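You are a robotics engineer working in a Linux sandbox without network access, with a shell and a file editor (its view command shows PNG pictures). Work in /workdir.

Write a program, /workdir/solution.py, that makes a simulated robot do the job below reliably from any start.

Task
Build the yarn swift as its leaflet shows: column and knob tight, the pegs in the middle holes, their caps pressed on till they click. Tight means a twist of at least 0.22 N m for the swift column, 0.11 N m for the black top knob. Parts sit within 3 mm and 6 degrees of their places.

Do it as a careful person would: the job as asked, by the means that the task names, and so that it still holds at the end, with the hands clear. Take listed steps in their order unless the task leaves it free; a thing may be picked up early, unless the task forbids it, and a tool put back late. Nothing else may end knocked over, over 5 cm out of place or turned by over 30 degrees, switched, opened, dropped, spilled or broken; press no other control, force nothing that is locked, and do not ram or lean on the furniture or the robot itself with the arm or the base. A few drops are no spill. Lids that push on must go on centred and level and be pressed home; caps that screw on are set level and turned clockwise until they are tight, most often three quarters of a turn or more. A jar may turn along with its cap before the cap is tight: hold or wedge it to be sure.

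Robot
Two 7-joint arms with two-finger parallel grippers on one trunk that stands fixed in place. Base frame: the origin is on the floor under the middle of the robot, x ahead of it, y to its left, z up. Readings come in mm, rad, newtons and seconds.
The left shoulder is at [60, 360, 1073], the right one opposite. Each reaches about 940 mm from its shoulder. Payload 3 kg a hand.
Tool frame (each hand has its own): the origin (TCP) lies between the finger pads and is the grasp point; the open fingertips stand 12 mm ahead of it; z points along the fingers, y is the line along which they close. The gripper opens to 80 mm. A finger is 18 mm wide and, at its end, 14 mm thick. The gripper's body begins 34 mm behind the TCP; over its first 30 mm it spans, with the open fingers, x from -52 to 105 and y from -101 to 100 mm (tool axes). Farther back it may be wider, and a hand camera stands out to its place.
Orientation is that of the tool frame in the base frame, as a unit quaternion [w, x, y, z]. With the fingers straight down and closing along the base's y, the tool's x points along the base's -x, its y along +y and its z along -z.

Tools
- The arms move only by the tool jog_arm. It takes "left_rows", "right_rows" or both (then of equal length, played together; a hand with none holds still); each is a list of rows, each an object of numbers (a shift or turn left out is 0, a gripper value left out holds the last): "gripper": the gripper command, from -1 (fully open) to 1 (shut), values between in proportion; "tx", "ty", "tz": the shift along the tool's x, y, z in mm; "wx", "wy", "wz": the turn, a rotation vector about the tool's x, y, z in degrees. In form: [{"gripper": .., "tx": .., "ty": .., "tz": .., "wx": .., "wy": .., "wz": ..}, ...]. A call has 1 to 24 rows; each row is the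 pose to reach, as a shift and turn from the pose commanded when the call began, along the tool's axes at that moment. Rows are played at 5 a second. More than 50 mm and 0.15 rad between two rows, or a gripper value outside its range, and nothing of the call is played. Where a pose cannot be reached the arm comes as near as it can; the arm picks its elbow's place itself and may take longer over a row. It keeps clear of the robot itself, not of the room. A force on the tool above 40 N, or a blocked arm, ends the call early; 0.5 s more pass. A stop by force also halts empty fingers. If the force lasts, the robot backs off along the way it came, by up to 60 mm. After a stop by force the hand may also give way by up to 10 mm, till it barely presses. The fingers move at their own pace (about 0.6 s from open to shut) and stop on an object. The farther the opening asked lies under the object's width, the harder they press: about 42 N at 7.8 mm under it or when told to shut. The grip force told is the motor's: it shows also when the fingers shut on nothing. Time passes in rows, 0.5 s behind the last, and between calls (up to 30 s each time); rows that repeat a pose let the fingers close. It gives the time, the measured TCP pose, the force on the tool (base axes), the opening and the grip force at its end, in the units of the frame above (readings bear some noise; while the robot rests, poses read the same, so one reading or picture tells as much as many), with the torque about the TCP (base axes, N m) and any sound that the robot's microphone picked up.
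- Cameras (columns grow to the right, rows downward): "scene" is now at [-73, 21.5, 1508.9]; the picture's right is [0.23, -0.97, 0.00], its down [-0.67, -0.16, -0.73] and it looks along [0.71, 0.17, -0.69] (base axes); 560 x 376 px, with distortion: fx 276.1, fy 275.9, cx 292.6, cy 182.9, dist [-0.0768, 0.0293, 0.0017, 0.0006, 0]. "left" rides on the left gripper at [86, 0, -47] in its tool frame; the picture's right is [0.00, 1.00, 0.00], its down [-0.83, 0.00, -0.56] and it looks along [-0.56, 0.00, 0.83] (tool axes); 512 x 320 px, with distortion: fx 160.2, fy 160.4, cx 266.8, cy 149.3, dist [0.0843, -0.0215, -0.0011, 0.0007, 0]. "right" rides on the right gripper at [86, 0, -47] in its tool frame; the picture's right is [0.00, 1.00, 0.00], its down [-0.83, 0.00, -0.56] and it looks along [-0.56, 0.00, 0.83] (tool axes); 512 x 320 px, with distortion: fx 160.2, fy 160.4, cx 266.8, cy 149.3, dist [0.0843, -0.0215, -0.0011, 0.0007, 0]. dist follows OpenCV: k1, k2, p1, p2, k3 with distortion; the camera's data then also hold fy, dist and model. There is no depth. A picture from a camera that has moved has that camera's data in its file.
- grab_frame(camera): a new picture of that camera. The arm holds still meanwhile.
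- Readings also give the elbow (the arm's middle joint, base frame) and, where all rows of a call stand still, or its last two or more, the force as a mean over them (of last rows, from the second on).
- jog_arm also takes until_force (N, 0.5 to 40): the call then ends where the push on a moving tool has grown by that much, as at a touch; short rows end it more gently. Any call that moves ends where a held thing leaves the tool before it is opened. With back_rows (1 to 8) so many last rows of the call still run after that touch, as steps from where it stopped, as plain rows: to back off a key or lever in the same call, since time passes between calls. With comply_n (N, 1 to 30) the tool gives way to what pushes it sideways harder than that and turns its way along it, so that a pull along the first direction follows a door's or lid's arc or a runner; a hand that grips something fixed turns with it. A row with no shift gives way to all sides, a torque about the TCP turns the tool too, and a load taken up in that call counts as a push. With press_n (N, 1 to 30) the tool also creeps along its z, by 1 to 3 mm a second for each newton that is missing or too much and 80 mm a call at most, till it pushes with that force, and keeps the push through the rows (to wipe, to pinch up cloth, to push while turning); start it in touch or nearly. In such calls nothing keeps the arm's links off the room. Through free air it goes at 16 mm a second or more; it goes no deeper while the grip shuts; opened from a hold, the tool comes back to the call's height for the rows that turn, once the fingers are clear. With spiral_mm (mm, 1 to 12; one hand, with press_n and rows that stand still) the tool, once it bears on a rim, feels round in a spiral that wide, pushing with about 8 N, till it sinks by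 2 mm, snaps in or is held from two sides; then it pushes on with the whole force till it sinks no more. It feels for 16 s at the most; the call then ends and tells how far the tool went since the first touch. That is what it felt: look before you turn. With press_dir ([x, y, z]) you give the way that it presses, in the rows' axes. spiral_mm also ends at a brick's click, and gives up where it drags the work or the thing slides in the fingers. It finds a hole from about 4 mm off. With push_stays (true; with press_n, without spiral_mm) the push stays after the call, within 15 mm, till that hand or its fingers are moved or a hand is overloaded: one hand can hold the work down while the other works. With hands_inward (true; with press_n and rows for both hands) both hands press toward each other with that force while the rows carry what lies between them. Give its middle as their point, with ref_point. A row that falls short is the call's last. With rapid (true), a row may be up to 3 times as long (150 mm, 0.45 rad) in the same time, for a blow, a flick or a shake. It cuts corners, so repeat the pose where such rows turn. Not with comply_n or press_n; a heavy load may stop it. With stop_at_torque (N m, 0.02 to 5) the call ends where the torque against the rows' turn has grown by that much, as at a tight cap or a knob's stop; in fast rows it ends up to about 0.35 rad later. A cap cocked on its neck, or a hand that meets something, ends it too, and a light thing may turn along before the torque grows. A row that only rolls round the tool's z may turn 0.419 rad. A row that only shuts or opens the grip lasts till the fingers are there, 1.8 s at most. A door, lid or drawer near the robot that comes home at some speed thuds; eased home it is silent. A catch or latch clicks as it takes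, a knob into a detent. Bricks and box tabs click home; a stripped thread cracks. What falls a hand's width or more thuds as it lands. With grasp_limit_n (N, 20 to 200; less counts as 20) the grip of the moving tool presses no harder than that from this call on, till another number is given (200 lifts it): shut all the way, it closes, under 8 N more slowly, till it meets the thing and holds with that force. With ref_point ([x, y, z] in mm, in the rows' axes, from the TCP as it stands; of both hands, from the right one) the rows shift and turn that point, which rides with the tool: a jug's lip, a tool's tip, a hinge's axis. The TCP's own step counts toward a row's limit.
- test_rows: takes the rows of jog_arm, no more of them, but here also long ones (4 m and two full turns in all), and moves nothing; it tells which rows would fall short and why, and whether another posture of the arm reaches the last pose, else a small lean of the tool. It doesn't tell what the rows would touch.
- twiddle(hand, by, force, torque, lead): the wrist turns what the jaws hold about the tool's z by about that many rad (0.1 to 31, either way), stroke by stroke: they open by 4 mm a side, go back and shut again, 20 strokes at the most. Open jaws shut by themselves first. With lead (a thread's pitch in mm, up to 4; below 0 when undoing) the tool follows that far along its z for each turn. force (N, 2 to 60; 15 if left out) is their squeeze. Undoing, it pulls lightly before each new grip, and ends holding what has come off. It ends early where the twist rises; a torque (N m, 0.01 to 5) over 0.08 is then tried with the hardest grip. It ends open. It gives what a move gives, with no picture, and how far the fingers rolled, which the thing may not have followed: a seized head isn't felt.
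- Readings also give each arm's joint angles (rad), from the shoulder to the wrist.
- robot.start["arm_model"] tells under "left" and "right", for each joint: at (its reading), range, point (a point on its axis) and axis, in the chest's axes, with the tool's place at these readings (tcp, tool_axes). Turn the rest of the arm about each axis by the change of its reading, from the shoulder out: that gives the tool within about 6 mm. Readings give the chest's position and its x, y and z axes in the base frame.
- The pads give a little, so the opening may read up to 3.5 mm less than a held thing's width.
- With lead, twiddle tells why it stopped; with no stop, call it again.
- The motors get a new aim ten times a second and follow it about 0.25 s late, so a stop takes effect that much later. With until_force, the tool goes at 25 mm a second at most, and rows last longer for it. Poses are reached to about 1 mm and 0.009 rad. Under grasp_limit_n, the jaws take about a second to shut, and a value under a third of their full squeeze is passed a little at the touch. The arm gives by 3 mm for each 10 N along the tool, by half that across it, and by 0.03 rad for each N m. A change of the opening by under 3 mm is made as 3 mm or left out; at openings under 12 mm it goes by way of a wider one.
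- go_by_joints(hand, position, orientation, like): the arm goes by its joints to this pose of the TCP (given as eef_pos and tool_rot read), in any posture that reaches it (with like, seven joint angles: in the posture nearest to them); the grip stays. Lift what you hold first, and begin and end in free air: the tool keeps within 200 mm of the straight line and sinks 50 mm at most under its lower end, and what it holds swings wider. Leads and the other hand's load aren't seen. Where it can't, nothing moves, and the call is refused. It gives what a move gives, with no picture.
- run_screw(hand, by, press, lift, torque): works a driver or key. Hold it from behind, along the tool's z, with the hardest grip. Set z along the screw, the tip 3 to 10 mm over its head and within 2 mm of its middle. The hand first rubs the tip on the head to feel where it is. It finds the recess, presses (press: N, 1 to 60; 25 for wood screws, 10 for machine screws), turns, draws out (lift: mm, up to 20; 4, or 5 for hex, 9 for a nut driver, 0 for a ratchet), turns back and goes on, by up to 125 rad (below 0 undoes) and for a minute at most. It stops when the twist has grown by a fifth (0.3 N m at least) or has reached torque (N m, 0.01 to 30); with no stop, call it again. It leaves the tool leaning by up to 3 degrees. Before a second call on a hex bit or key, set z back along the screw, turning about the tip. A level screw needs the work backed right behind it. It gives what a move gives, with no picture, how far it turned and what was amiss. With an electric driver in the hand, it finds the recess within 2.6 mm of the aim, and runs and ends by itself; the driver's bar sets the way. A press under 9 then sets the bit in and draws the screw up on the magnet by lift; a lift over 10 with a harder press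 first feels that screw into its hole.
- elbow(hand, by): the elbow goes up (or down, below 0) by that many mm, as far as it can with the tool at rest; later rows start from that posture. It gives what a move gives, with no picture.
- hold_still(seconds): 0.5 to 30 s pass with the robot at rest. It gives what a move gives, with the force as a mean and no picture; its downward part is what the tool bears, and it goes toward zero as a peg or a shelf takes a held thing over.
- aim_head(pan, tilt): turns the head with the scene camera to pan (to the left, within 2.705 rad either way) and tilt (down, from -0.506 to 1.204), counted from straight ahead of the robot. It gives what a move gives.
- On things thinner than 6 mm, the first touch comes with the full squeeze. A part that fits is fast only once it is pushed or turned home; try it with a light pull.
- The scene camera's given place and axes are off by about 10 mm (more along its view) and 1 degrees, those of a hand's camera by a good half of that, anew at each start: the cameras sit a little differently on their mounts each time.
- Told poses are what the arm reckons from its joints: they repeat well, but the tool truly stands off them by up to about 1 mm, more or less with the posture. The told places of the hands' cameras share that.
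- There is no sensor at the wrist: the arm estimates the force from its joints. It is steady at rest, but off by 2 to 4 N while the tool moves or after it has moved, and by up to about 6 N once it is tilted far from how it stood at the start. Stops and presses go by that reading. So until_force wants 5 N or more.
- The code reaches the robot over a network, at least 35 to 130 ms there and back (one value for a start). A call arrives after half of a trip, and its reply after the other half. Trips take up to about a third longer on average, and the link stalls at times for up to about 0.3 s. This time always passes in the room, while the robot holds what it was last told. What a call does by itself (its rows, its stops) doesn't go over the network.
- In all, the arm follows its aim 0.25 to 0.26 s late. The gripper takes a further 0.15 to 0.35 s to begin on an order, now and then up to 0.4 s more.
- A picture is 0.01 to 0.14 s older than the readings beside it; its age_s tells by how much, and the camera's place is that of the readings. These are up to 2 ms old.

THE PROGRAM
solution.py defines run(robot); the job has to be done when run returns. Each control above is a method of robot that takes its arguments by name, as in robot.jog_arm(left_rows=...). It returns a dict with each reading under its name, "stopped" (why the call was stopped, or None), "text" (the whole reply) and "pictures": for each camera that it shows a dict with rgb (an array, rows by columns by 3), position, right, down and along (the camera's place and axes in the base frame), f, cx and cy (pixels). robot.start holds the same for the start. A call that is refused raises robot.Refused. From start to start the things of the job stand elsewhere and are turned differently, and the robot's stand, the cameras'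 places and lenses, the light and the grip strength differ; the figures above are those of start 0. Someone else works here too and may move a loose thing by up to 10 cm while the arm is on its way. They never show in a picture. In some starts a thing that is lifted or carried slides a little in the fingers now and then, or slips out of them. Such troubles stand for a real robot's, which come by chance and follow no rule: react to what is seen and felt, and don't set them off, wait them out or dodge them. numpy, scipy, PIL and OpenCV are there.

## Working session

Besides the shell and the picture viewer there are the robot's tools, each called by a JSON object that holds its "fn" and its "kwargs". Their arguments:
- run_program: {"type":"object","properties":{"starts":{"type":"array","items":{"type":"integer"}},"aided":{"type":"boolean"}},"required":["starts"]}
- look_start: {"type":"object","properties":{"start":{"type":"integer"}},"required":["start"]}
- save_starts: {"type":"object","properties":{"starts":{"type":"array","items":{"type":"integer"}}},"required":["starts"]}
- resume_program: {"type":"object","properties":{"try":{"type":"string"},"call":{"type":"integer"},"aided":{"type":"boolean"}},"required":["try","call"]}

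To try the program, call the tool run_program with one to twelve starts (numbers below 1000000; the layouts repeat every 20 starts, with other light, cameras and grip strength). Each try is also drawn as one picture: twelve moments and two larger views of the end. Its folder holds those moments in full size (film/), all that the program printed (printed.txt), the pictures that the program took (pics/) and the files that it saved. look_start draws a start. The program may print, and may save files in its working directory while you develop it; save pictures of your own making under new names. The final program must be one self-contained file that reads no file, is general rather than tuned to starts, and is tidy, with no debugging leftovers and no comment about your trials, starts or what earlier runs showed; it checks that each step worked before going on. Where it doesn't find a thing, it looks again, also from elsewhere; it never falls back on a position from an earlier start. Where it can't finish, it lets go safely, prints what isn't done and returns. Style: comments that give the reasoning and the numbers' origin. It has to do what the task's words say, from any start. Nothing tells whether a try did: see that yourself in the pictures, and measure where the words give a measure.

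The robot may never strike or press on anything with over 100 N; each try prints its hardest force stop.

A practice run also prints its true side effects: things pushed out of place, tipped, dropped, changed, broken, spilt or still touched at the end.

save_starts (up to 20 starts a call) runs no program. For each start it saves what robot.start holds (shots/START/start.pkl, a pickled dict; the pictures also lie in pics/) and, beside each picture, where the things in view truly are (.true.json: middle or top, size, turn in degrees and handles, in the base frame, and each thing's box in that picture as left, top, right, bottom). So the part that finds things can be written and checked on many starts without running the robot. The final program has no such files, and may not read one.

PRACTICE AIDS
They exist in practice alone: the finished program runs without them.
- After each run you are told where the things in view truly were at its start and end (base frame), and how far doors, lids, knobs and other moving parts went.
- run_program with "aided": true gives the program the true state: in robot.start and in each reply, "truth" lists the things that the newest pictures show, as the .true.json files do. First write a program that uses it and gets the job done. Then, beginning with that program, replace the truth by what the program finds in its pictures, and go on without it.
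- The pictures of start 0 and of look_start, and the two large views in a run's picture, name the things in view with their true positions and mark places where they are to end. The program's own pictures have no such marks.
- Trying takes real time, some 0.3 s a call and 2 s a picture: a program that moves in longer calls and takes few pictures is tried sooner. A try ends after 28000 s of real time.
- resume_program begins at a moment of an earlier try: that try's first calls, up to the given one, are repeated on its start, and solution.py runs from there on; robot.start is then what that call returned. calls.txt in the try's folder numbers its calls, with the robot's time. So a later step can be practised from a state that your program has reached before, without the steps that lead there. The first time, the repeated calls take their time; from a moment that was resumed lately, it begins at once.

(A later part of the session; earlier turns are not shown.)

```bash
cd /workdir; sed -n 261,510p src/i_plan.py; cat src/j_swift.py
```

```text
        cost[live] += (np.where(ways > 0, 150 * np.maximum(0.3 - ways, 0), 500)
                       + 700 * self.in_the_way(kind, poses[live], 12))
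        return cost

    def lying_costs(self, thing, poses, room):
        """The same for a tumbled part that is only shifted: it may roll a little, and has to be
        righted from there."""
        kind, lean = thing.kind, tilt_of(thing.pose)
        points, cost = ground(kind, kind.size[2] / 2 + 8, 1, 3), np.full(len(poses), np.inf)
        free = (room.riding(poses, points, 1) > 0) & on_bench(self.bench, poses, 1.5 * points)
        takes = np.vstack([grip for how, styles, *_ in tumbled_grips(kind, lean)
                           for grip in styles if how == "carry"])
        takes = resting(kind, lean) @ takes[::math.ceil(len(takes) / 8)]
        tools = (poses[free, None] @ takes).reshape(-1, 4, 4)
        ways = sum(room.usable(hand, tools, opening_for(kind, self.bench) + 8, 20.0)
                   for hand in self.hands).reshape(-1, len(takes)).mean(1)
        cost[free] = np.where(ways > 0, 600 - 100 * ways, np.inf)
        return cost + np.linalg.norm(poses[:, :3, 3] - thing.place, axis=1) / 4

    def relays(self, thing, spacing):
        """Moves of a thing to free places that lie that far apart, the most promising first."""
        kind = thing.kind
        holds, room = self.holds(thing, self.fixed + self.loose)
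        if not holds:
            return
        places = apply(self.bench.frame, SPOTS).repeat(len(YAWS), 0)
        turns = np.tile(wrap(YAWS), len(SPOTS))

        def on_the_way(chosen, share):
            poses = np.tile(np.eye(4), (len(places[chosen]), 1, 1))
            yaws = yaw_of(thing.pose) + share * turns[chosen]
            poses[:, :3, :3] = Rotation.from_rotvec(np.outer(yaws, UP)).as_matrix()
            poses[:, :3, 3] = thing.place + share * (places[chosen] - thing.place)
            return poses

        poses = on_the_way(slice(None), 1.0)
        alike = poses.reshape(len(SPOTS), -1, 4, 4)[:, :12 if kind.is_bar else 1]
        upright = self.spot_costs(thing, alike.reshape(-1, 4, 4), room).reshape(len(SPOTS), -1)
        upright = np.tile(upright, len(YAWS) // upright.shape[1]).ravel()
        lying = functools.cache(lambda: self.lying_costs(thing, poses, room))
        costs, held = [], [move.release @ inv(thing.pose) @ move.start for _, move in holds]
        for (extra, move), grip in zip(holds, held):
            hand, dragged = move.hand, move.how == "drag"
            cost = lying() if move.how == "shift" else upright
            good = np.isfinite(cost) & (np.abs(turns) < (1.6 if dragged else 4))
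            good[good] = room.usable(hand, poses[good] @ grip, move.opening, 10.0)
            for share in np.arange(0.06, 1, 0.06) if dragged else ():
                # At first the bar may still be touching something.
                way, points = on_the_way(good, share), ground(kind, -5 * (share < 0.2), 1)
                good[good] = (room.clear(hand, way @ grip, move.opening, 0.0)
                              & (room.riding(way, points, 0) > 0))
            costs.append(np.where(good, cost + extra + (10 + 30 * dragged) * np.abs(turns), np.inf))
        costs = np.array(costs)
        while np.isfinite(costs.min()):
            k, place = np.unravel_index(costs.argmin(), costs.shape)
            move = replace(holds[k][1], end=poses[place] @ held[k])
            move.target = Thing(kind, poses[place].copy())
            if move.how == "shift":
                move.target.pose, move.release = poses[place] @ move.release, np.eye(4)
            yield move
            costs[:, np.linalg.norm(places - places[place], axis=1) < spacing] = np.inf

    def allows(self, move, thing):
        """Whether a move can be made with that thing standing by."""
        room, (way, tools) = Room(self.bench.tight, [thing]), move.way()
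        return (room.clear(move.hand, tools, move.opening + 4, 0.0).all()
                and room.riding(way, ground(move.thing.kind, 4, 1), 0).min() > 0)

    def improves(self, move, by=1):
        return len(self.after(move).waiting()) <= len(self.waiting()) - by

    def remedy(self, thing):
        """Moves of a thing, one or else two, after which fewer parts wait."""
        for move in itertools.islice(self.relays(thing, 50), 3):
            if self.improves(move):
                return [move]
        for move in itertools.islice(self.relays(thing, 80), 3):
            plan = self.after(move)
            for second in itertools.islice(plan.relays(move.target, 50), 1):
                if len(plan.after(second).waiting()) < len(self.waiting()):
                    return [move, second]
        return []

    def without(self, things):
        plan = copy.copy(self)
        plan.loose = [thing for thing in self.loose if thing not in things]
        return plan

    def ways_for(self, thing):
        """The moves that make a thing ready: none if it is, None if there are none."""
        return [] if thing not in self.waiting() else self.remedy(thing) or None

    def make_room(self, thing):
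        """A move of one of the parts that keep a thing waiting.  They are found by taking all
        others off in thought and putting back each one that still leaves a way."""
        blockers = sorted((t for t in self.loose if t is not thing and not t.racked),
                          key=lambda other: -apart(other.pose, thing.pose))
        moves = self.without(blockers).ways_for(thing)
        if moves is None:
            return None
        for other in list(blockers):
            plan = self.without([t for t in blockers if t is not other])
            still = all(self.allows(move, other) for move in moves) and plan.serves(moves, thing)
            again = moves if still else plan.ways_for(thing)
            if again is not None:
                moves = again
                blockers.remove(other)
        for other in reversed(blockers):
            rest = [t for t in blockers if t is not other]
            for move in itertools.islice(self.relays(other, 45), 25):
                if (all(self.allows(later, move.target) for later in moves)
                        and self.after(move).without(rest).serves(moves, thing)
                        and self.improves(move, 0)):
                    return move
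        return None

    def serves(self, moves, thing):
        """Whether a thing is ready after these moves of it."""
        plan = functools.reduce(Plan.after, moves, self)
        return (moves[-1].target if moves else thing) not in plan.waiting()

    def next_move(self):
        waiting = self.waiting()
        mount = next((move for move in self.ready() if move.thing.kind is self.seats[0].kind), None)
        hops = []
        for thing in waiting:
            moves = [] if thing.racked else self.remedy(thing)
            if len(moves) == 1 or moves and thing.fallen:
                return moves[0]
            hops.append(moves)
        # The others may go on waiting, as the bench empties, unless this step builds over them.
        for thing, moves in zip(waiting, hops):
            if mount is None or not self.holds(thing, self.fixed + [mount.target])[0]:
                move = moves[0] if moves else self.make_room(thing)
                if move:
                    return move
        rescues = (move for thing in waiting if thing.fallen for move in self.relays(thing, 50))
        return mount or next(rescues, None)

    def places_for(self, built):
        """Shifts by which the swift could be carried off, each with the plan after it."""
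        bars = np.vstack([apply(bar.pose, ground(bar.kind, 8, 1))
                          for bar in built + self.seats if bar.kind.is_bar])
        feet, rack = bars[bars[:, 2] < TABLE_Z + 20], [t for t in self.fixed if t not in built]
        room = Room(self.bench, rack + self.loose)
        for shift in (apply(self.bench.frame, SPOTS) - feet.mean(0)) * (1, 1, 0):
            way = np.array([pose(shift)] + [pose(f * shift + LIFT * UP) for f in spaced(1, 0.1)])
            if on_bench(self.bench, way[:1], feet)[0] and room.riding(way, bars, 1).min() > 0:
                fixed, seats = ([Thing(t.kind, way[0] @ t.pose, t.present) for t in things]
                                for things in (built, self.seats))
                yield shift, Plan(self.bench, self.hands, rack + fixed, self.loose, seats)

    def burden(self, centre):
        """How many parts wait, weighed by whether a hand can take them and has room to spare."""
        return sum(1 + 3 * (not self.holds(thing, self.fixed + self.loose)[0])
                   + max(1 - math.dist(thing.place, centre) / 260, 0) for thing in self.waiting())

    def lift(self):
        """A move of the whole swift, by its knob or its spindle, to a near place where the work
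        can go on.  That frees a part that has dropped close to it."""
        built = [thing for thing in self.fixed if thing.kind is not RACK]
        handles = [thing for kind in (KNOB, COLUMN) for thing in built if thing.kind is kind]
        if not handles:
            return None
        # The fingertips stay just over the highest part that the spindle carries.
        handle, flats = handles[0], (CROSS_FOOT, RING, PALE_ARM, WASHER)
        height = max(handle.kind.grip_height,
                     max(t.top for t in built if t.kind in flats) + 13 - handle.place[2])
        tools = handle.pose @ TURNS @ tool_pose((0, 0, height), 0)
        here = Room(self.bench, self.fixed + self.loose)
        rated = [(plan.burden(built[0].place + shift) + np.linalg.norm(shift) / 1000, shift, plan)
                 for shift, plan in self.places_for(built)]
        for _, shift, plan in sorted(rated, key=lambda item: item[0])[:8]:
            there = Room(self.bench, plan.fixed + plan.loose)
            for hand in self.hands if plan.next_move() else ():
                fits = tools[there.usable(hand, shifted(tools, shift), WIDE, 20.0)]
                start = here.best(hand, fits, WIDE) if len(fits) else None
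                if start is not None:
                    return Move(hand, handle, None, WIDE, start, shifted(start, shift), "lift")
        return None

    def rehearse(self, most):
        """The moves to the end, if it takes no more than that many besides mounting."""
        plan, moves = self, []
        while plan.loose:
            move = plan.next_move()
            if move is None or sum(m.how != "mount" for m in moves + [move]) > most:
                return None
            moves.append(move)
            plan = plan.after(move)
        return moves


def seats_at(site):
    return [Thing(kind, site @ seat, False) for kind in ORDER for seat in SEATS[kind]]


def choose_site(bench, hands, fixed, loose):
    """Where to build: the place from which the job can be rehearsed in the fewest moves."""
    foot = next(thing for thing in loose if thing.kind is STUDDED_FOOT)
    grid = itertools.product(range(105, 250, 15), range(200, 540, 20), YAWS[:12])
    sites = np.array([foot.pose] + [bench.frame @ flat(x, y, yaw, 0) for x, y, yaw in grid])
    pegs = [thing for thing in loose if thing.kind is PEG]
    room = Room(bench, fixed + pegs)
    feet = [apply(SEATS[kind][0], ground(kind, 8, 1)) for kind in (STUDDED_FOOT, CROSS_FOOT)]
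    arms = np.vstack([apply(SEATS[kind][0], ground(kind, 10)) for kind in (PALE_ARM, DARK_ARM)])
    sites = sites[on_bench(bench, sites, np.vstack(feet))
                  & (room.riding(sites, np.vstack([*feet, arms]), 1) > 0)]

    def reach(hand, places):
        return hand.posture(np.array([tool_pose(m[:3, 3], 0) for m in places])).slack

    # Each peg needs a hand that reaches both it and a hole.
    can = sum((reach(hand, [raised(peg.pose, 57) for peg in pegs]) > 4)[:, None, None]
              & np.array([reach(hand, sites @ raised(seat, 57)) > 8 for seat in SEATS[PEG]])
              for hand in hands)
    matched = np.any([can[range(4), order].all(0) for order in itertools.permutations(range(4))], 0)
    sites = sites[matched & (reach(hands[0], sites) > 30)]
    # A first, rough count of the parts that would be built over.
    cost = np.linalg.norm(sites[:, :3, 3] - foot.place, axis=1) / 1000
    for thing in loose:
        step = ORDER.index(thing.kind)
        if thing.kind not in (STUDDED_FOOT, PEG):
            over = np.vstack([*feet[:step], *[arms * (1, 1, 0) + UP] * (step > 5)])
            cost += (Room(bench, [thing]).riding(sites, over, 1) < 0) * (1 + thing.kind.is_bar)
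    plans = []
    for site in sites[np.argsort(cost)]:
        if len(plans) < 30 and all(apart(site, other) > 35 or abs(yaw_of(inv(other) @ site)) > 0.4
                                   for other, _ in plans):
            plans.append((site, Plan(bench, hands, fixed, loose, seats_at(site))))
    if not plans:
        raise Trouble("there is no place to build within reach of the pegs")
    plans.sort(key=lambda item: len(item[1].waiting()))
    best, most = None, 12
    for count, (site, plan) in enumerate(plans):
        if best is not None and (len(plan.waiting()) > most or count > 5):
            break
        moves = plan.rehearse(most)
        if moves:
            best, most = site, len(moves) - len(loose) - 1
    return plans[0][0] if best is None else best


# ---------------------------------------------------------------------------- the swift

# What each part sits on, and how far it can shift and turn there: the holes and notches are
# about 0.8 wider than what goes in them, and the arms spin and rock on the ring.
BEARERS = {CROSS_FOOT: [STUDDED_FOOT], COLUMN: [STUDDED_FOOT], RING: [COLUMN], PALE_ARM: [COLUMN],
           DARK_ARM: [PALE_ARM], WASHER: [COLUMN], KNOB: [COLUMN], PEG: [PALE_ARM, DARK_ARM],
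           CAP: [PEG]}
PLAY = {kind: np.array([0.3, 0.3, 0.2, 0, 0, 0]) for kind in ORDER} | {
    STUDDED_FOOT: np.array([4, 4, 0.3, 0, 0, 3 * DEG]),
    CROSS_FOOT: np.array([0.3, 0.3, 0.2, 0, 0, DEG]),
    PALE_ARM: np.array([0.3, 0.3, 0.3, DEG, DEG, 4 * DEG]),
    DARK_ARM: np.array([0.2, 0.2, 0.2, 0, 0.5 * DEG, DEG]),
    PEG: np.array([0.3, 0.3, 0.3, 2 * DEG, 2 * DEG, 0])}
# The threads' pitches, and the turns from where a part first rests on its thread to its seat.
THREADS = {COLUMN: (1.25, 4.0), KNOB: (1.0, 6.0)}


class Swift:
    """All seats of the swift, filled or not, each riding on the part that bears it."""

    def __init__(self, site):
        self.site, self.parts = site, seats_at(site)
        self.foot, self.bearer, self.offset = self.parts[0], {}, {}
        for part in self.parts[1:]:
            offsets = {other: apply(inv(other.pose), part.place) for other in self.parts
                       if other.kind in BEARERS[part.kind]}
            bearer = min(offsets, key=lambda other: np.abs(offsets[other][:2]) @ (1, 2))
            self.bearer[part], self.offset[part] = bearer, offsets[bearer]
        self.rise = {kind: math.prod(thread) for kind, thread in THREADS.items()}    # left to screw
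        self.leaning = []    # pegs that the last fit saw wedged in their holes

    def part(self, kind):
        return next(part for part in self.parts if part.kind is kind)

    def built(self):
        return [part for part in self.parts if part.present]

    def empty_seats(self):
        return [part for part in self.parts if not part.present]

    def with_riders(self, part):
        return [part] + [rider for other in self.parts if self.bearer.get(other) is part
                         for rider in self.with_riders(other)]

    def outermost(self):
        """The parts that nothing holds down yet."""
        built = self.built()
        return [part for part in built if part.kind in (PEG, built[-1].kind)
                and not any(rider.present for rider in self.with_riders(part)[1:])]

    def poses_if(self, part, new_pose):
        """Where a part and its riders would be if it moved."""
        change = new_pose @ inv(part.pose)
        return {rider: change @ rider.pose for rider in self.with_riders(part)}

    def settle(self):
        """Puts each part upright in the middle of its play; only turns are kept."""
        base = self.foot.pose if self.foot.present else self.site
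        put(self.poses_if(self.foot, flat(*base[:2, 3], yaw_of(base))))
        for part, bearer in self.bearer.items():
            offset = self.offset[part] + part.present * self.rise.get(part.kind, 0) * UP
            turn = rot(UP * yaw_of(inv(bearer.pose) @ part.pose))
            put(self.poses_if(part, bearer.pose @ pose(offset, turn)))

    def likeliest_turn(self, views, scene, bars, movers, most):
        """The poses of some parts after that turn about the column, of up to so many degrees,
        which lays the bars best on their colours."""
        known, rated = {part: part.pose for part in movers}, []
        for angle in np.arange(-most, most + 1, 3) * DEG:
            poses = {part: swung(m, self.foot.place, angle) for part, m in known.items()}
            put(poses)
            rated.append((sum(tint(views, bar, scene) for bar in bars) - 0.1 * abs(angle), poses))
        put(known)
        return max(rated, key=lambda item: item[0])[1]

    def fit(self, views, scene):
        """Corrects all poses.  Feet or arms that the pictures hardly bear out have probably
        turned, and such a peg probably leans."""
        def doubted(part, least=0.42):
            return Evidence(views, part, scene).denies(least)

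        self.settle()
        built, schedules = self.built(), (FROM_NEAR, FROM_AFAR)
        groups, play = [self.with_riders(p) for p in built], [PLAY[p.kind] for p in built]
        best_fit(views, groups, scene, play, schedules)
        feet, arms = self.parts[:2], [self.part(PALE_ARM), self.part(DARK_ARM)]
        for bars, movers, most in ((feet, feet, 45), (arms, self.with_riders(arms[0]), 180)):
            bars = [bar for bar in bars if bar.present]
            if any(map(doubted, bars)):
                turned = self.likeliest_turn(views, scene, bars, movers, most)
                best_fit(views, groups, scene, play, schedules, ({}, turned))
        pegs = [part for part in built if part.kind is PEG]
        for peg in pegs:
            if doubted(peg, 0.5):
                # A peg pivots in the mouth of its hole, 12 over its bottom, and rises as it leans.
                leans = [pose(12 * UP, rot(lean * DEG * heading(way))) @ pose((lean / 3 - 12) * UP)
                         for lean in (7, 14) for way in YAWS[::3]]
                best_fit(views, [self.with_riders(peg)], scene, PLAY[PEG] * (3, 3, 5, 2, 2, 0),
                         [FROM_NEAR], [{}] + [self.poses_if(peg, peg.pose @ m) for m in leans])
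        self.leaning = [peg for peg in pegs if tilt_of(peg.pose) > 5 * DEG
                        and Evidence(views, peg, scene).edges > 0.4]

    def askew(self):
        """How far the arms are turned: while parts are still to come, from where room was
        planned for them, and in the end from lying along the feet."""
        wanted = self.site if self.empty_seats() else self.foot.pose
        return wrap(yaw_of(self.part(PALE_ARM).pose) - yaw_of(wanted), math.pi / 2)
```

```bash
cd /workdir; cat src/k_survey.py src/l_skills.py
```

```text
# ---------------------------------------------------------------------------- the survey

BARS = [CROSS_FOOT, STUDDED_FOOT, PALE_ARM, DARK_ARM]
SMALL_PARTS = [COLUMN, KNOB, RING, WASHER, CAP, CAP, CAP, CAP]
KIT = [*BARS, *SMALL_PARTS, RACK, PEG, PEG, PEG, PEG]
# Where each hand looks from, in the bench's frame: x, y, height and the camera's heading.
OVERVIEWS = {"left": ((90, 540, 230, 0), (110, 300, 230, 0), (260, 440, 180, 0)),
             "right": ((90, 230, 230, 0), (130, 20, 200, 0), (310, 60, 160, 10 * DEG))}
UNSEEN = Kind("anything", Shape().bar(TABLE_DEPTH, TABLE_WIDTH, 95), None,
              (TABLE_DEPTH, TABLE_WIDTH, 95), 0, 0)


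def parking(hand):
    """Beside the body, clear of the bench, of the other arm and of the head's view."""
    return tool_pose((360, 470 * hand.side, 1040), 0)


class Survey:
    """Finds the bench, calibrates the hands' cameras and finds every part."""

    def __init__(self, robot):
        self.robot = robot
        self.hands = [Hand(robot, name) for name in HANDS]
        self.bench, self.things = None, []
        self.busy = None    # the hand that is over the bench

    def scene(self):
        return [self.bench.leaflet, *self.things]

    def room(self, *left_out):
        return Room(self.bench, [t for t in self.things if t not in left_out])

    def unseen_room(self):
        """The room as it must be taken while any part may stand anywhere."""
        middle = self.bench.frame @ pose((TABLE_DEPTH / 2, TABLE_WIDTH / 2, 0))
        return Room(self.bench, self.things + [Thing(UNSEEN, middle)])

    def busy_first(self):
        return sorted(self.hands, key=lambda hand: hand is not self.busy)

    def hand_for(self, place):
        """The busy hand if it reaches a place with ease, else the one that reaches it better."""
        return max(self.busy_first(),
                   key=lambda hand: min(hand.posture(tool_pose(place, 0)).slack, 40))

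    def go(self, hand, goal, room, width=None):
        """Takes a hand to a pose, once the other one has made way."""
        if self.busy not in (None, hand):
            self.park(room)
        self.busy = hand
        first, *corners = room.route(hand, goal, max(hand.opening, width or 0))
        # The fingers only move once they are clear of everything.
        if math.dist(first[:3, 3], hand.aim[:3, 3]) > 1:
            hand.move(first)
        hand.raise_elbow()
        hand.move(*corners, width=width)

    def park(self, room):
        if self.busy is not None:
            self.go(self.busy, parking(self.busy), room)
            self.busy = None

    def look(self, hand):
        return hand.look().balance(self.bench)

    def look_from(self, hand, x, y, height, yaw):
        """A picture from as near to this place as the hand can get; none if it can't."""
        room = self.unseen_room()
        goal = tool_pose(apply(self.bench.frame, (x, y, height)), yaw + yaw_of(self.bench.frame))
        goal = drawn_in(hand, goal, 25.0)
        for back, up in sorted(itertools.product((0, 30, 60, 100), (0, 35, 70, 105)), key=sum):
            m = shifted(goal, up * UP - back * self.bench.frame[:3, 0])
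            if room.clear(hand, m[None], 80, above=18.0)[0]:
                self.go(hand, m, room, 80)
                return [self.look(hand)]
        return []

    def look_near(self, place, hand=None):
        """Close pictures of a place from all round, as far as the wrist turns."""
        hand = hand or self.hand_for(place)
        x, y, _ = apply(inv(self.bench.frame), place)
        bearing = hand.bearing(place) - yaw_of(self.bench.frame)
        return [view for turn in (90, 0, -90, -180)
                for view in self.look_from(hand, x, y, 130, bearing + hand.side * turn * DEG)]

    def overview(self, hand):
        return [view for place in OVERVIEWS[hand.name] for view in self.look_from(hand, *place)]

    def more_views(self):
        """Rounds of further pictures, each from a new side; the first round is empty."""
        yield []
        for yaw in (0, 80 * DEG, -80 * DEG):
            yield [view for y in (70, 330, 590) for x in (270, 120) for view in self.look_from(
                self.hand_for(apply(self.bench.frame, (x, y, 0))), x, y, 150, yaw)]

    def missing(self, kinds):
        kinds = list(kinds)
        for thing in self.things:
            if thing.kind in kinds:
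                kinds.remove(thing.kind)
        return kinds

    def find_bench(self):
        start = self.robot.start
        views = [View(start["pictures"][hand.name], Hand(self.robot, hand.name))
                 for hand in self.hands]
        for hand in self.hands:
            hand.move(parking(hand), step=45.0)
        pan, tilt = start["head pan, tilt"]
        for turn in (0.0, 0.3, -0.3):
            if turn:
                self.robot.aim_head(pan=pan + turn, tilt=tilt)
            views.append(View(self.robot.grab_frame(camera="scene")["pictures"]["scene"]))
            score, frame = likeliest_bench(views)
            if score > 3:
                break
        # Until the cameras are calibrated, the bench may be 30 mm off and the leaflet upright.
        self.bench = Bench(frame, leaflet_on(frame, 3 * DEG), 15.0)

    def calibrate(self, hand):
        """Fits the camera's mount.  As the wrist turns, a wrong mount makes the bars seem to
        move, and at a wrong height they seem too long or too short."""
        views, bars = self.overview(hand), []
        for kind in BARS:
            bars += [guess for guess in guesses(views, self.bench, kind, 3)
                     if not any(overlaps(guess, other) for other in bars)][:1]
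        if not bars:
            raise Trouble("no bar of the swift shows on the bench")
        groups, scene = [[bar] for bar in bars], self.scene()
        adjust(views, groups, scene, 2 * LYING_FLAT, reaches=(8, 5))
        views += self.look_near(apply(self.bench.frame, (170, 330 + 90 * hand.side, 0)), hand)
        adjust(views, groups, scene, 2 * LYING_FLAT, hand, (20, 14, 10, 7, 5, 3))
        return views

    def fit_bench(self, views):
        top, leaflet = Thing(BENCH, self.bench.frame), leaflet_on(self.bench.frame, 11 * DEG)
        scene = [leaflet, *self.things]
        adjust(views, [[top, leaflet]], scene, np.array([20, 20, 0, 0, 0, 3 * DEG]),
               reaches=(12, 8, 5, 3))
        adjust(views, [[leaflet]], scene, np.array([5, 8, 0, 0, 5 * DEG, DEG]),
               reaches=(12, 8, 5, 3, 2))
        adjust(views, [[top]], scene, LYING_FLAT)
        self.bench = Bench(top.pose, leaflet, 2.0)

    def find_parts(self, views):
        self.things += find(views, self.bench, self.missing(BARS), self.scene())
        if self.missing([RACK]):
            self.things += find_rack(views, self.bench, self.scene())
        self.things += find(views, self.bench, self.missing(SMALL_PARTS), self.scene())

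    def survey(self):
        self.things, self.busy, views = [], None, []
        self.find_bench()
        for hand in self.hands:
            views += self.calibrate(hand)
            self.fit_bench(views)
        for more in self.more_views():
            views += more
            self.find_parts(views)
            if not self.missing(KIT):
                break
        else:
            raise Trouble(f"the {self.missing(KIT)[0].name} is nowhere to be seen")
        for hand in self.hands:
            own = [view for view in views if view.hand is hand]
            groups = [[thing] for thing in self.things if thing.kind is not RACK]
            adjust(own, groups, self.scene(), LYING_FLAT / 3, hand)


# ---------------------------------------------------------------------------- handling parts

HIGH = 135.0       # an empty hand looks round from here, over any part that stands on the bench
HOVER = 14.0       # over a part's first contact; this clears the spindle's thread, 9 long
BLOCKED = 1.3      # the arm gives 0.3 mm per N, so this lag behind the aim means about 4 N
TOUCH = 12.0       # N, well over the 6 N by which the arm's force reading can be off
# Heights over its seat where a part first meets the swift and where the fingers have it in.
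# The arms rock 8 mm down under a peg or cap, so those show a miss only when taken deeper.
ENTRIES = {STUDDED_FOOT: (0, 0), CROSS_FOOT: (23, 9.5), COLUMN: (12, 5), RING: (31, 0.5),
           PALE_ARM: (25, 0.5), DARK_ARM: (20, 11), WASHER: (5, 0.5), KNOB: (9, 6),
           PEG: (12, -1), CAP: (8, -4)}
CIRCLES = [[radius * heading(k * math.pi / 4) for k in range(10)] for radius in (1, 1.7, 2.5)]
ASIDES = [(x, y, 0) for x, y in ((0, 0), (1.8, 0), (-1.8, 0), (0, 1.3), (0, -1.3), (3.5, 0),
                                 (-3.5, 0))]


class Changed(Trouble):
    """Things don't lie as was planned for, but it is known how they do."""


def holding(hand, part_pose, near):
    """The tool's pose that puts its load at a pose, as near to another as symmetry allows."""
    tool = part_pose @ inv(hand.load.pose)
    turn = yaw_and_lean(near)[0] - yaw_and_lean(tool)[0]
    if hand.load.kind.is_bar:
        turn = round(turn / math.pi) * math.pi
    return swung(tool, part_pose[:3, 3], turn)


def peg_slide(view, peg):
    """How far a held peg has slid down.  Its lower end hardly shows against the pale arm, but its
    side is plain up to the shoulder, 72.7 high: there the log brightness changes by 0.28 or more
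    within a millimetre, and by under 0.14 on the way up."""
    eye = apply(inv(peg.pose), view.camera[:3, 3])
    arc = [7 * heading(math.atan2(eye[1], eye[0]) + a) for a in np.linspace(-0.6, 0.6, 13)]
    heights = np.arange(view.tool[2, 3] - 20 - peg.place[2], 110, 0.25)
    uv, _ = view.project(apply(peg.pose, heights[:, None, None] * UP + arc))
    light = np.log(view.sample(uv) + 10).mean(-1)
    change = np.abs(np.median(light[4:] - light[:-4], axis=1))
    first = np.argmax(change > 0.2)
    return (72.7 - heights[first + 2 + change[first:first + 8].argmax()]) * (change.max() > 0.2)


class Handler(Survey):
    """Takes parts, moves them about the bench and sets them into their seats."""

    def __init__(self, robot):
        super().__init__(robot)
        self.swift = None
        self.forgotten = []    # things that are to be searched for, where they were last

    def loose(self):
        return [t for t in self.things if t.kind is not RACK and t not in self.swift.parts]

    def forget(self, thing):
        self.things.remove(thing)
        self.forgotten.append(Thing(thing.kind, thing.pose))
        thing.present = thing not in self.swift.parts

    def lost(self, thing):
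        self.forget(thing)
        return Trouble(f"the {thing.kind.name} doesn't show where it should be")

    def fit_loose(self, views, thing, schedules):
        if thing.racked:
            pegs = [other for other in self.loose() if other.racked]
            rack = [other for other in self.things if other.kind is RACK]
            best_fit(views, [rack + pegs] + [[peg] for peg in pegs], self.scene(),
                     [LYING_FLAT] + [PLAY[PEG]] * len(pegs), schedules)
        else:
            rise = 1.5 * thing.fallen * (len(views) > 1)    # it is less sure what that lies on
            nudge(views, thing, self.scene(), LYING_FLAT + (0, 0, rise, 0, 0, 0), schedules)
        return Evidence(views, thing, self.scene())

    def refit(self, views, thing):
        """Corrects a loose thing's pose, or raises Trouble if it isn't there."""
        evidence = self.fit_loose(views, thing, (FROM_NEAR, FROM_AFAR, (16, 12, *FROM_AFAR)))
        if evidence.score < 0.15 and evidence.edges < 0.5:
            raise self.lost(thing)

    def refit_swift(self, views, *checked):
        """Corrects the swift's poses, and checks that it and these parts of it are there."""
        self.swift.fit(views, self.scene())
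        found = {part: Evidence(views, part, self.scene()) for part in self.swift.built()}
        for part in checked:
            if found[part].denies():
                raise self.lost(part)
        if sum(evidence.seen * (evidence.edges - 0.3) for evidence in found.values()) < 0:
            raise Trouble("the swift doesn't show where it should be")

    def look_round(self, hand, target):
        """A picture, and a check that the other loose parts in it still lie where they did."""
        views = [self.look(hand)]
        for thing in self.loose():
            trial = Thing(thing.kind, thing.pose)
            scene = [other for other in self.scene() if other is not thing]
            nudge(views, trial, scene, LYING_FLAT / 2, [(3, 2)])
            if thing is not target and Evidence(views, trial, scene).denies():
                raise self.lost(thing)
        return views

    def grasp(self, move):
        """Takes hold of the part of a move, looking twice on the way down."""
        hand, thing, kind, planned = move.hand, move.thing, move.thing.kind, move.start
        grip = inv(level_frame(thing, kind.grip_height)) @ planned
        hover = max(25, thing.top + 22 - planned[2, 3])
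        self.go(hand, raised(planned, max(TABLE_Z + HIGH - planned[2, 3], hover + 20)),
                self.unseen_room(), move.opening)
        views, room = self.look_round(hand, thing), Room(self.bench.tight, self.room(thing).things)
        for last in (False, True):
            self.refit(views, thing)
            move.start = level_frame(thing, kind.grip_height) @ grip
            move.start[2, 3] = planned[2, 3]
            off = apart(move.start, planned)
            if off > 6 or off > 3 and not room.clear(hand, move.start[None], move.opening, 2.0)[0]:
                raise Changed(f"the {kind.name} lies a little elsewhere")
            if not last:
                hand.move(raised(move.start, hover), step=25)
                views = views * thing.fallen + [self.look(hand)]
        if not hand.glide(move.start, 5, until_force=TOUCH):
            raise Trouble(f"the fingers met something at the {kind.name}")
        hand.grip()
        if not (hand.holds(kind) or thing.fallen and -4 < hand.opening - kind.size[2] < 2):
            raise Trouble(f"the fingers closed to {hand.opening:.0f} mm on the {kind.name}")

    def take(self, move):
        hand, thing = move.hand, move.thing
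        self.grasp(move)
        # The pads centre the part, and square it up unless it lies tilted by itself.
        held = thing.pose if thing.fallen else level_frame(thing, thing.kind.grip_height)
        in_hand = inv(move.start) @ held
        in_hand[:3, 3] = apply(inv(hand.pose), held[:3, 3])
        in_hand[1, 3] -= Thing(thing.kind, in_hand).middle[1]
        hand.load = Thing(thing.kind, in_hand)
        self.things.remove(thing)
        self.look_at_load(hand, lifted=False)
        # Slowly at first: a peg has to come straight out of the rack.
        hand.move(raised(hand.aim, 20), step=7)

    def look_at_load(self, hand, lifted=True, shifts=True):
        """A picture, from which the load's pose in the fingers is corrected.  One camera hardly
        tells a shift along the pads from a slide down them.  So the shift is first measured
        while the part's height is known, and later pictures are searched for a slide first."""
        kind = hand.load.kind
        hand.check_load()
        view = self.look(hand)
        load, known = view.load[0], view.load[0].pose
        group = [Thing(kind, flat(*view.tool[:2, 3], yaw_of(view.tool), view.tool[2, 3]), False),
                 load]
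        turns = np.array([0.2, 1.5 if kind is PEG else 0.5, 0.5 * kind.is_bar]) * DEG
        if lifted and kind is PEG and view.tool[2, 2] < -0.99:
            load.pose = raised(known, -peg_slide(view, load))
        elif lifted:
            slid = max(view.tool[2, 3] - load.place[2] - kind.grip_height, 0)
            slides = np.arange(-slid, load.top + 12 - view.tool[2, 3], 2)
            best_fit([view], [group], self.scene(), [0.15, 0.3, 1, *turns], [(3, 2, 1.5)],
                     [{}] + [{load: raised(known, -slide)} for slide in slides])
        if abs(load.place[2] - known[2, 3]) < 1.5:
            load.pose = known
        if shifts:
            adjust([view], [group], self.scene(), [1 if lifted else 3, 0.3, 0.15, *turns])
        hand.load.pose = inv(view.tool) @ load.pose
        return view

    def put_down(self, hand, thing):
        """Notes that the hand's load has become that thing."""
        hand.load, thing.present = None, True
        self.things.append(thing)

    def withdraw(self, hand, thing):
        """Lifts the open hand off a thing and looks back at it."""
        hand.move(drawn_in(hand, raised(hand.aim, max(35, thing.top + 22 - hand.aim[2, 3])), 1.0),
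                  step=15)
        return [self.look(hand)]

    def set_down(self, move, anyhow=False):
        hand, target = move.hand, move.target
        self.go(hand, raised(holding(hand, target.pose @ move.release, move.end), 24), self.room())
        if move.thing.fallen:
            hand.check_load()
        else:
            self.look_at_load(hand)
        end = holding(hand, target.pose @ move.release, move.end)
        if target.racked:
            self.feel_in(hand, raised(end, 12), [2.5, 5], CIRCLES)
        hand.glide(raised(end, 0.3), 4, until_force=TOUCH)
        if hand.pose[2, 3] > end[2, 3] + 4 and not anyhow:
            raise Trouble(f"the {target.kind.name} met something on its way down")
        hand.grip(move.opening)
        self.put_down(hand, target)
        return self.withdraw(hand, target)

    def carry(self, move):
        self.take(move)
        views = self.set_down(move)
        if move.thing.fallen:
            self.forget(move.target)    # it may have toppled or rolled
        else:
            self.refit(views, move.target)

    def drag(self, move):
        hand, thing = move.hand, move.thing
        self.grasp(move)
        tools = raised(move.way()[1], 0.7)
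        arrived = hand.play([*tools, tools[-1]])
        now = raised(hand.pose @ inv(move.start) @ thing.pose, -0.7)
        thing.pose = flat(*now[:2, 3], yaw_of(now))
        hand.grip(move.opening)
        if not arrived:
            raise Trouble(f"the {thing.kind.name} met something as it was dragged")
        hand.retreat(70)
        self.refit([self.look(hand)], thing)

    def line_up(self, hand, seat, near):
        """Brings the load over its seat.  Returns the tool's pose at their first contact.  The
        load hides much of the seat, so that is seen from the side first; the last picture shows
        both, so that the camera's and the arm's own errors cancel."""
        def contact():
            entry = apply(seat.pose, (0, 0, ENTRIES[seat.kind][0]))
            return holding(hand, flat(*entry[:2], yaw_of(seat.pose), entry[2]), near)

        room = self.room()
        sides = raised(contact(), HOVER + 20) @ np.array([pose((0, y, 0)) for y in (50, -50, 0)])
        clear = room.clear(hand, sides, hand.opening, 3.0, 5.0, hand.load_points())
        self.go(hand, sides[clear | [False, False, True]][0], room)
        views = [self.look_at_load(hand)]
        self.refit_swift(views)
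        hand.move(raised(contact(), HOVER + 20), raised(contact(), HOVER), step=15)
        views.append(self.look_at_load(hand, shifts=False))    # the seat's edges would mislead
        self.refit_swift(views)
        if tilt_of(seat.pose) > 7 * DEG:
            raise Trouble(f"the seat of the {seat.kind.name} leans")
        return contact()

    def feel_in(self, hand, contact, depths, searches):
        """Lowers the load past its first contact.  Where it bears on a rim, it is led round
        under that light push till it drops in.  Returns whether it got down."""
        hand.move(raised(contact, 2), step=5)
        for depth in depths:
            goal = raised(contact, -depth)
            hand.glide(goal, 1.5)
            for search in searches:
                if hand.lag() > BLOCKED:
                    hand.play([shifted(goal, shift) for shift in search] + [goal] * 2)
            if hand.lag() > BLOCKED:
                return False
        return True

    def insert(self, hand, seat, near):
        """Sets the load into its seat, as far as the fingers take it.  A hole takes it from
        2 mm off; after a miss the aim is varied, first the way that the camera judges worst."""
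        kind = seat.kind
        for aside in ASIDES:
            contact = self.line_up(hand, seat, near) @ pose(aside)
            # However the arms are rocked, the end is reckoned from the level swift.
            depth = (ENTRIES[kind][0] - ENTRIES[kind][1]
                     + seat.place[2] - TABLE_Z - SEATS[kind][0][2, 3])
            if kind in (PEG, CAP):
                down = self.feel_in(hand, contact, [depth - 1], [])    # circles would spin the arms
            else:
                down = self.feel_in(hand, contact, np.arange(2.5, min(depth + 1, 8), 2.5), CIRCLES)
            if down:
                hand.glide(raised(contact, -depth), 4, until_force=TOUCH)
            hand.check_load()
            if down and hand.pose[2, 3] < contact[2, 3] - depth + 2.5:
                return
            hand.move(raised(contact, HOVER), step=5)
        raise Trouble(f"the {kind.name} didn't go onto its seat")
```

```bash
cd /workdir; cat src/m_build.py src/n_run.py
```

```text
# ---------------------------------------------------------------------------- the leaflet's steps

STROKE = 270 * DEG     # what is left of the last joint's range with room to spare at both ends
RIM_HEIGHT = 52.0      # here the palm is 6 short of pressing on the spindle: 80 + 6 - 34


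class Fitter(Handler):
    """Mounts the parts, and presses and screws them home."""

    def __init__(self, robot):
        super().__init__(robot)
        self.unfinished = []    # parts that are on the swift but not yet home

    def reach_for(self, poses, opening, *left_out, cost=0.0):
        """A hand that can take one of these poses, and the best one for it."""
        room = self.room(*left_out)
        for hand in self.busy_first():
            goal = room.best(hand, poses, opening, cost)
            if goal is not None:
                return hand, goal
        raise Trouble(f"no hand can get at the {left_out[0].kind.name}")

    def come_over(self, hand, goal, opening):
        """Brings the open hand to 24 mm over a pose at the swift."""
        goal = raised(goal, 24)
        if apart(hand.aim, goal) < 4:
            hand.move(raised(hand.aim, goal[2, 3] - hand.aim[2, 3]), step=10)
            if abs(hand.opening - opening) > 2:
                hand.grip(opening)
            hand.roll_to(goal)
        else:
            self.go(hand, goal, self.room(), opening)

    def sweep(self, hand, part, height):
        """The longest clockwise turn that the hand can make over a part: its first pose and its
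        angle."""
        poses = flat(*part.place[:2], 0, part.place[2]) @ TURNS @ tool_pose((0, 0, height), 0)
        poses = poses[np.argsort(-hand.side * hand.posture(poses).roll)]
        good = self.room(part).clear(hand, poses, WIDE)
        runs = [list(run) for ok, run in itertools.groupby(range(len(poses)), good.take) if ok]
        run = max(runs, key=len, default=[])
        if len(run) < 5:
            raise Trouble(f"there is no room to turn the {part.kind.name}")
        return poses[run[0]], min((len(run) - 1) * YAWS[1], STROKE)

    def wind_back(self, hand, part, height):
        """Brings the open fingers round a threaded part for a new stroke; returns its angle."""
        start, angle = self.sweep(hand, part, height)
        self.come_over(hand, start, WIDE)
        self.refit_swift([self.look(hand)])
        hand.move(shifted(start, (part.place - start[:3, 3]) * (1, 1, 0)), step=8)
        return angle

    def clutch(self, hand, part, width, limit):
        hand.grip(limit=limit)
        if not -4 < hand.opening - width < 2:
            raise Trouble(f"the fingers closed to {hand.opening:.0f} mm on the {part.kind.name}")

    def run_down(self, hand, part, angle):
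        """One stroke that screws the held part on, but leaves the last quarter turn."""
        pitch = THREADS[part.kind][0]
        advance = min(pitch * angle / math.tau, self.swift.rise[part.kind] - pitch / 4)
        self.swift.rise[part.kind] -= advance
        self.swift.settle()
        # A push of about 8 N makes the thread take, and keeps the feet from turning along.
        hand.glide(raised(hand.aim, -2.5), 2.5)
        hand.roll(math.tau * advance / pitch, advance)
        hand.grip(WIDE)

    def tighten_column(self, hand, column):
        """One stroke; returns whether the column is tight.  The bare feet would turn along too
        soon, so the palm presses on the spindle while the fingers hold the column's rim.  They
        slip on it at 0.23 to 0.37 N m, by the grip's strength, which spares the thread.  With
        its bias taken off, the arm's reading is good to 0.07 N m and tells that from free play."""
        angle, step, count = self.wind_back(hand, column, RIM_HEIGHT), 2 * DEG, 24
        if not hand.press(29, 10):
            raise Trouble("the palm doesn't meet the column's spindle")
        self.clutch(hand, column, 34, 35)
        hand.roll(angle - count * step, step=0.2)
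        twist = hand.mean_twist(step, count)
        hand.grip(WIDE)
        hand.move(raised(hand.aim, 20), step=5)
        hand.roll(-count * step)
        twist -= hand.mean_twist(step, count)
        print(f"The column takes a twist of {twist:.2f} N m.")
        return twist > 0.15

    def tighten_knob(self, hand, knob):
        """One stroke; returns whether the knob is tight.  It is turned by small steps till the
        feet follow, which takes about 0.27 N m through both threads."""
        def followed(views):
            self.refit_swift(views)
            return yaw_of(inv(self.swift.foot.pose) @ before) > 2.5 * DEG

        angle, step = self.wind_back(hand, knob, KNOB.grip_height), 8 * DEG
        before = self.swift.foot.pose
        self.clutch(hand, knob, KNOB.grip_width, 30)
        for _ in range(int(angle / step)):
            hand.roll(step, THREADS[KNOB][0] * step / math.tau)
            if followed([self.look(hand)]):
                break
        hand.grip(WIDE)
        return followed(self.withdraw(hand, knob))

    def screw_home(self, part):
        kind = part.kind
        hand, _ = self.reach_for(part.pose @ grips(kind), WIDE, part)
        while self.swift.rise[kind] > 0.3 * THREADS[kind][0]:
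            angle = self.wind_back(hand, part, kind.grip_height)
            self.clutch(hand, part, kind.grip_width, 20)
            self.run_down(hand, part, angle)
        self.swift.rise[kind] = 0.0
        self.swift.settle()
        tighten = self.tighten_column if kind is COLUMN else self.tighten_knob
        if not any(tighten(hand, part) for _ in range(6)):
            raise Trouble(f"the {kind.name} doesn't get tight")

    def presses_flush(self, bar):
        """The wide open fingers, one on each half of a bar, push it level and down, and shift it
        to and fro if it catches.  Returns whether it got flush."""
        poses = bar.pose @ TURNS[6::12] @ tool_pose((0, 0, bar.kind.size[2] + 13), 0)
        hand, flush = self.reach_for(poses, 80, bar)
        self.come_over(hand, flush, 80)
        for _ in range(4):
            hand.glide(raised(flush, -4.5), 3, until_force=TOUCH)
            if hand.pose[2, 3] < flush[2, 3] + 0.5:
                return True
            caught = raised(flush, hand.pose[2, 3] - 4 - flush[2, 3])
            hand.play([caught @ pose((0, y, 0)) for y in (0, 2, 2, -2, -2, 0, 0)])
        return False

    def lower_anew(self, bar):
        """A bar that has rolled onto one edge of the notch only wedges under a push.  The fingers
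        shut on what stands out of it, which levels it, lift it free and let it down again."""
        poses = bar.pose @ TURNS[::12] @ tool_pose((0, 0, bar.kind.size[2] + 13), 0)
        opening = bar.kind.grip_width + 16
        hand, low = self.reach_for(poses, opening, bar)
        self.come_over(hand, low, opening)
        hand.glide(low, 5, until_force=TOUCH)
        hand.grip()
        if hand.holds(bar.kind):
            hand.move(raised(low, 7), step=3)
            self.feel_in(hand, raised(low, 5), [2.5, 5], CIRCLES)
        hand.grip(opening)

    def lap_home(self, bar):
        """A lapping bar is let go half way down, and may catch there."""
        for _ in range(3):
            if self.presses_flush(bar):
                return
            self.lower_anew(bar)
        raise Trouble(f"the {bar.kind.name} doesn't go flush")

    def click_on(self, hand, cap):
        """Pushes the held cap down till it snaps, at 14 to 18 N.  The arms rock down by 9 mm
        under that and must be level again when the fingers open, or the peg is thrown up."""
        hand.press(26, 12)
        self.swift.settle()
        rest = holding(hand, cap.pose, hand.aim)
        hand.glide(raised(rest, min(hand.pose[2, 3] + 9 - rest[2, 3], 0)), 2)

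    def press_cap(self, cap):
        """Presses a cap that hasn't clicked with the shut fingers' tips."""
        self.swift.settle()
        poses = cap.pose @ TURNS @ tool_pose((0, 0, CAP.size[2] + 12 + 10), 0)
        hand, over = self.reach_for(poses, 0, cap)
        self.come_over(hand, over, 0)
        hand.move(over, step=8)
        pressed = hand.press(27, 10 + 14)
        hand.glide(raised(over, 2), 1.5)
        if not pressed:
            raise Trouble("the fingers found nothing to press at a cap")

    def swing_back(self, hand):
        """Turns the arms back into place by the peg or cap that the hand holds."""
        askew, centre = self.swift.askew(), self.swift.foot.place
        angles = np.linspace(0, -askew, 2 + int(abs(askew) / (2 * DEG)))
        way = [pose(swung(hand.aim, centre, angle)[:3, 3], hand.aim[:3, :3]) for angle in angles]
        room = self.room(*self.swift.built())
        if abs(askew) > 2 * DEG and room.clear(hand, np.array(way), hand.opening + 16).all():
            hand.move(*way[1:])
            arm = self.swift.part(PALE_ARM)
            put(self.swift.poses_if(arm, swung(arm.pose, centre, -askew)))

    def set_straight(self, peg):
        """Shuts the fingers round where a peg should stand, which rights it if it is wedged, and
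        turns the arms back by it."""
        lean, riders = unit(peg.pose[:3, 2] * (1, 1, 0)), self.swift.with_riders(peg)
        top = [part for part in riders if part.present][-1]
        self.swift.settle()
        poses = top.pose @ grips(top.kind)
        hand, goal = self.reach_for(poses, 76, *riders, cost=8 * np.abs(poses[:, :3, 0] @ lean))
        self.go(hand, raised(goal, 45), self.room(), 76)
        if not hand.glide(goal, 5, until_force=TOUCH):
            raise Trouble("the fingers met something at a peg")
        self.clutch(hand, top, top.kind.grip_width, 20)
        self.swing_back(hand)
        hand.grip(top.kind.grip_width + 16)

    def lift(self, move):
        """Carries the whole swift over the loose parts to another place."""
        hand, handle, foot = move.hand, move.thing, self.swift.foot
        self.come_over(hand, move.start, WIDE)
        self.refit_swift([self.look(hand)])
        start = shifted(move.start, (handle.place - move.start[:3, 3]) * (1, 1, 0))
        hand.move(start, step=5, until_force=TOUCH)
        hand.grip()
        if not 3 < hand.opening < handle.kind.grip_width + 2:    # the spindle's thread is 6 wide
            raise Trouble(f"the fingers closed to {hand.opening:.0f} mm on the {handle.kind.name}")
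        try:
            hand.move(raised(start, LIFT), raised(move.end, LIFT), step=12)
        finally:
            hand.glide(raised(hand.aim, start[2, 3] - hand.aim[2, 3]), 4, until_force=TOUCH)
            hand.grip(WIDE)
            put(self.swift.poses_if(foot, shifted(foot.pose, (hand.aim - start)[:3, 3])))
        self.refit_swift(self.withdraw(hand, handle))

    def mount(self, move):
        hand, seat, kind = move.hand, move.target, move.thing.kind
        near, angle = self.sweep(hand, seat, kind.grip_height) if kind in THREADS else (move.end, 0)
        self.take(move)
        if kind is STUDDED_FOOT:
            return self.refit_swift(self.set_down(move), seat)
        clicks = hand.clicks
        self.insert(hand, seat, near)
        if kind is CAP and hand.clicks == clicks:
            self.click_on(hand, seat)
        self.put_down(hand, seat)
        if kind in (CROSS_FOOT, DARK_ARM, *THREADS) or kind is CAP and hand.clicks == clicks:
            self.unfinished.append(seat)
        if kind in THREADS:
            self.swift.rise[kind] = math.prod(THREADS[kind])
            return self.run_down(hand, seat, angle)
        if kind in (PEG, CAP):
            self.swing_back(hand)
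        hand.grip(move.opening)
        if seat not in self.unfinished:
            self.refit_swift(self.withdraw(hand, seat), seat)

    def finish(self, part):
        """Whatever it takes to get a part home that is on its seat."""
        work = {CROSS_FOOT: self.lap_home, DARK_ARM: self.lap_home, COLUMN: self.screw_home,
                KNOB: self.screw_home, PEG: self.set_straight, CAP: self.press_cap}.get(part.kind)
        if work and part.present:
            work(part)
            self.refit_swift(self.withdraw(self.busy, part), part)
        self.unfinished.remove(part)


# ---------------------------------------------------------------------------- the whole job

MOST_STEPS, MOST_TROUBLES = 120, 14    # a job that goes smoothly takes about 30 steps


class Builder(Fitter):
    """Decides on each next step, and takes stock anew after any trouble."""

    def __init__(self, robot):
        super().__init__(robot)
        self.move = None         # the one under way
        self.unsure = False      # whether things may no longer be where they are thought to be
        self.stuck = False       # whether the last plan found no move
        self.straightened = []   # pegs, once for each time
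        self.done = False

    def prepare(self):
        self.survey()
        rack = [thing for thing in self.things if thing.kind is RACK]
        loose = [thing for thing in self.things if thing.kind is not RACK]
        self.swift = Swift(choose_site(self.bench, self.hands, rack, loose))

    def next_move(self):
        self.swift.settle()
        loose, seats = self.loose(), self.swift.empty_seats()
        if all(thing.kind is not seats[0].kind for thing in loose):
            raise Trouble(f"the {seats[0].kind.name} is nowhere to be seen")
        fixed = [thing for thing in self.things if thing not in loose]
        plan = Plan(self.bench, self.hands, fixed, loose, seats)
        # Often a fresh look is enough, so the swift is only moved if that didn't help.
        move = plan.next_move() or (plan.lift() if self.stuck else None)
        self.stuck = move is None
        if self.stuck:
            for hand in self.hands:
                hand.mishaps.clear()
            raise Trouble(f"no hand can get the {seats[0].kind.name} to its seat")
        return move

    def make(self, move):
        self.move = move
        try:
            {"mount": self.mount, "carry": self.carry, "shift": self.carry, "drag": self.drag,
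             "lift": self.lift}[move.how](move)
        except Changed:
            pass
        except Trouble:
            move.hand.mishaps += [move.start, move.end]
            raise

    def straighten(self, pegs):
        """Puts one of these pegs down for setting straight, unless that was done thrice."""
        peg = min(pegs, key=self.straightened.count, default=None)
        if peg is not None and self.straightened.count(peg) < 3:
            self.straightened.append(peg)
            self.unfinished.append(peg)

    def inspect(self):
        """The last look, from all round."""
        swift = self.swift
        self.refit_swift(self.look_near(swift.foot.place), *swift.outermost())
        pegs = [part for part in swift.parts if part.kind is PEG]
        self.straighten(swift.leaning or pegs * (abs(swift.askew()) > 3.5 * DEG))
        self.done = not self.unfinished

    def free_hand(self):
        """Puts back what the hand still holds, and lifts it clear of whatever has happened."""
        hand, move = self.busy, self.move
        if hand is None:
            return
        if hand.error(hand.aim) > 15:
            hand.aim = hand.pose.copy()
        if hand.keeps_load():
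            hand.retreat(40)
            self.set_down(replace(move, target=move.thing, end=move.start, release=np.eye(4)), True)
        else:
            self.forgotten += [move.thing] if hand.load else []
            hand.load = None
            hand.grip(min(hand.opening + 10, 80))
        hand.retreat(max(TABLE_Z + 200 - hand.aim[2, 3], 0))

    def check_swift(self, views):
        swift, foot = self.swift, self.swift.foot
        swift.fit(views, self.scene())
        if Evidence(views, foot, self.scene()).denies() and len(swift.built()) > 1:
            starts = [swift.poses_if(foot, guess.pose @ turn) for turn in TURNS[:7:6]
                      for guess in guesses(views, self.bench, STUDDED_FOOT, 3)]
            best_fit(views, [swift.parts], self.scene(), LYING_FLAT, [FROM_AFAR], [{}, *starts])
            swift.fit(views, self.scene())
        for part in swift.outermost():
            if Evidence(views, part, self.scene()).denies():
                self.forget(part)

    def seek(self, views, kind):
        """Searches for a part that may lie anyhow, and looks closely at the likeliest place."""
        empty = self.swift.empty_seats()
        seats = [seat for seat in empty if seat.kind is kind is empty[0].kind is not STUDDED_FOOT]
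        hints = [raised(seat.pose, height) for seat in seats for height in (0, *ENTRIES[kind])]
        hints += [thing.pose for thing in self.forgotten if thing.kind is kind]
        guess, _ = find_fallen(views, self.bench, kind, self.scene(), hints)
        if guess is None:
            return
        self.things.append(guess)    # the hand has to keep clear of it meanwhile
        try:
            views += self.look_near(guess.middle)
        finally:
            self.things.remove(guess)
        thing, evidence = find_fallen(views, self.bench, kind, self.scene(), hints + [guess.pose])
        if evidence.score < 0.25 or evidence.seen < 12:
            return
        for seat in seats:
            off = inv(seat.pose) @ thing.pose
            height = max(ENTRIES[kind][1], 0) + (7.5 if kind is PEG else 2.5)
            if math.hypot(*off[:2, 3]) < 4 and -3 < off[2, 3] < height and tilt_of(off) < 0.35:
                if kind is PALE_ARM:
                    put(self.swift.poses_if(seat, seat.pose @ flat(0, 0, yaw_of(off), 0)))
                seat.present = True
                self.things.append(seat)
                self.unfinished += [seat] * (seat not in self.unfinished)
                return
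        if not thing.racked:
            tidy_pose(thing)
            nudge(nearest_views(views, thing), thing, self.scene())
        self.things.append(thing)

    def take_stock(self):
        """Looks the bench over, and searches for whatever isn't where it was."""
        views = [view for hand in self.busy_first() for view in self.overview(hand)]
        if self.swift.built():
            self.check_swift(views)
        for thing in self.loose():
            evidence = self.fit_loose(nearest_views(views, thing), thing, [FROM_NEAR])
            if evidence.seen > 8 and evidence.score < 0.2:
                self.forget(thing)
        for more in self.more_views():
            views += more
            for kind in self.missing(KIT):
                self.seek(views, kind)
            if not self.missing(KIT):
                break
        self.forgotten = []

    def step(self):
        if self.unsure or self.forgotten:
            self.free_hand()
            if self.swift:
                self.take_stock()
            self.unsure = False
        elif self.swift is None:
            self.prepare()
        elif self.unfinished:
            self.finish(self.unfinished[0])
        elif self.swift.empty_seats():
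            self.make(self.next_move())
            self.straighten(self.swift.leaning)
        else:
            self.inspect()

    def build(self):
        troubles = 0
        for _ in range(MOST_STEPS):
            try:
                self.step()
            except (Trouble, self.robot.Refused) as trouble:
                print(f"Trouble: {trouble}.")
                troubles, self.unsure = troubles + 1, True
            if self.done or troubles > MOST_TROUBLES:
                return

    def leave(self):
        """Takes the hands away, empty."""
        try:
            if not self.done:
                self.free_hand()
            self.park(self.busy and self.unseen_room())
        except (Trouble, self.robot.Refused) as trouble:
            print(f"The hand could not be taken all the way back: {trouble}.")

    def report(self):
        if self.swift is None:
            return "Not done: the swift wasn't begun."
        swift = self.swift
        faults = [f"the {part.kind.name} isn't on" for part in swift.empty_seats()]
        faults += [f"the {part.kind.name} isn't home" for part in self.unfinished]
        faults += ["a peg leans"] * len(swift.leaning)
        if self.done and not faults:
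            return "The yarn swift is built."
        return "Not done: " + ("; ".join(faults) or "the last check") + "."


def run(robot):
    builder = Builder(robot)
    try:
        builder.build()
    finally:
        builder.leave()
        print(builder.report())
```

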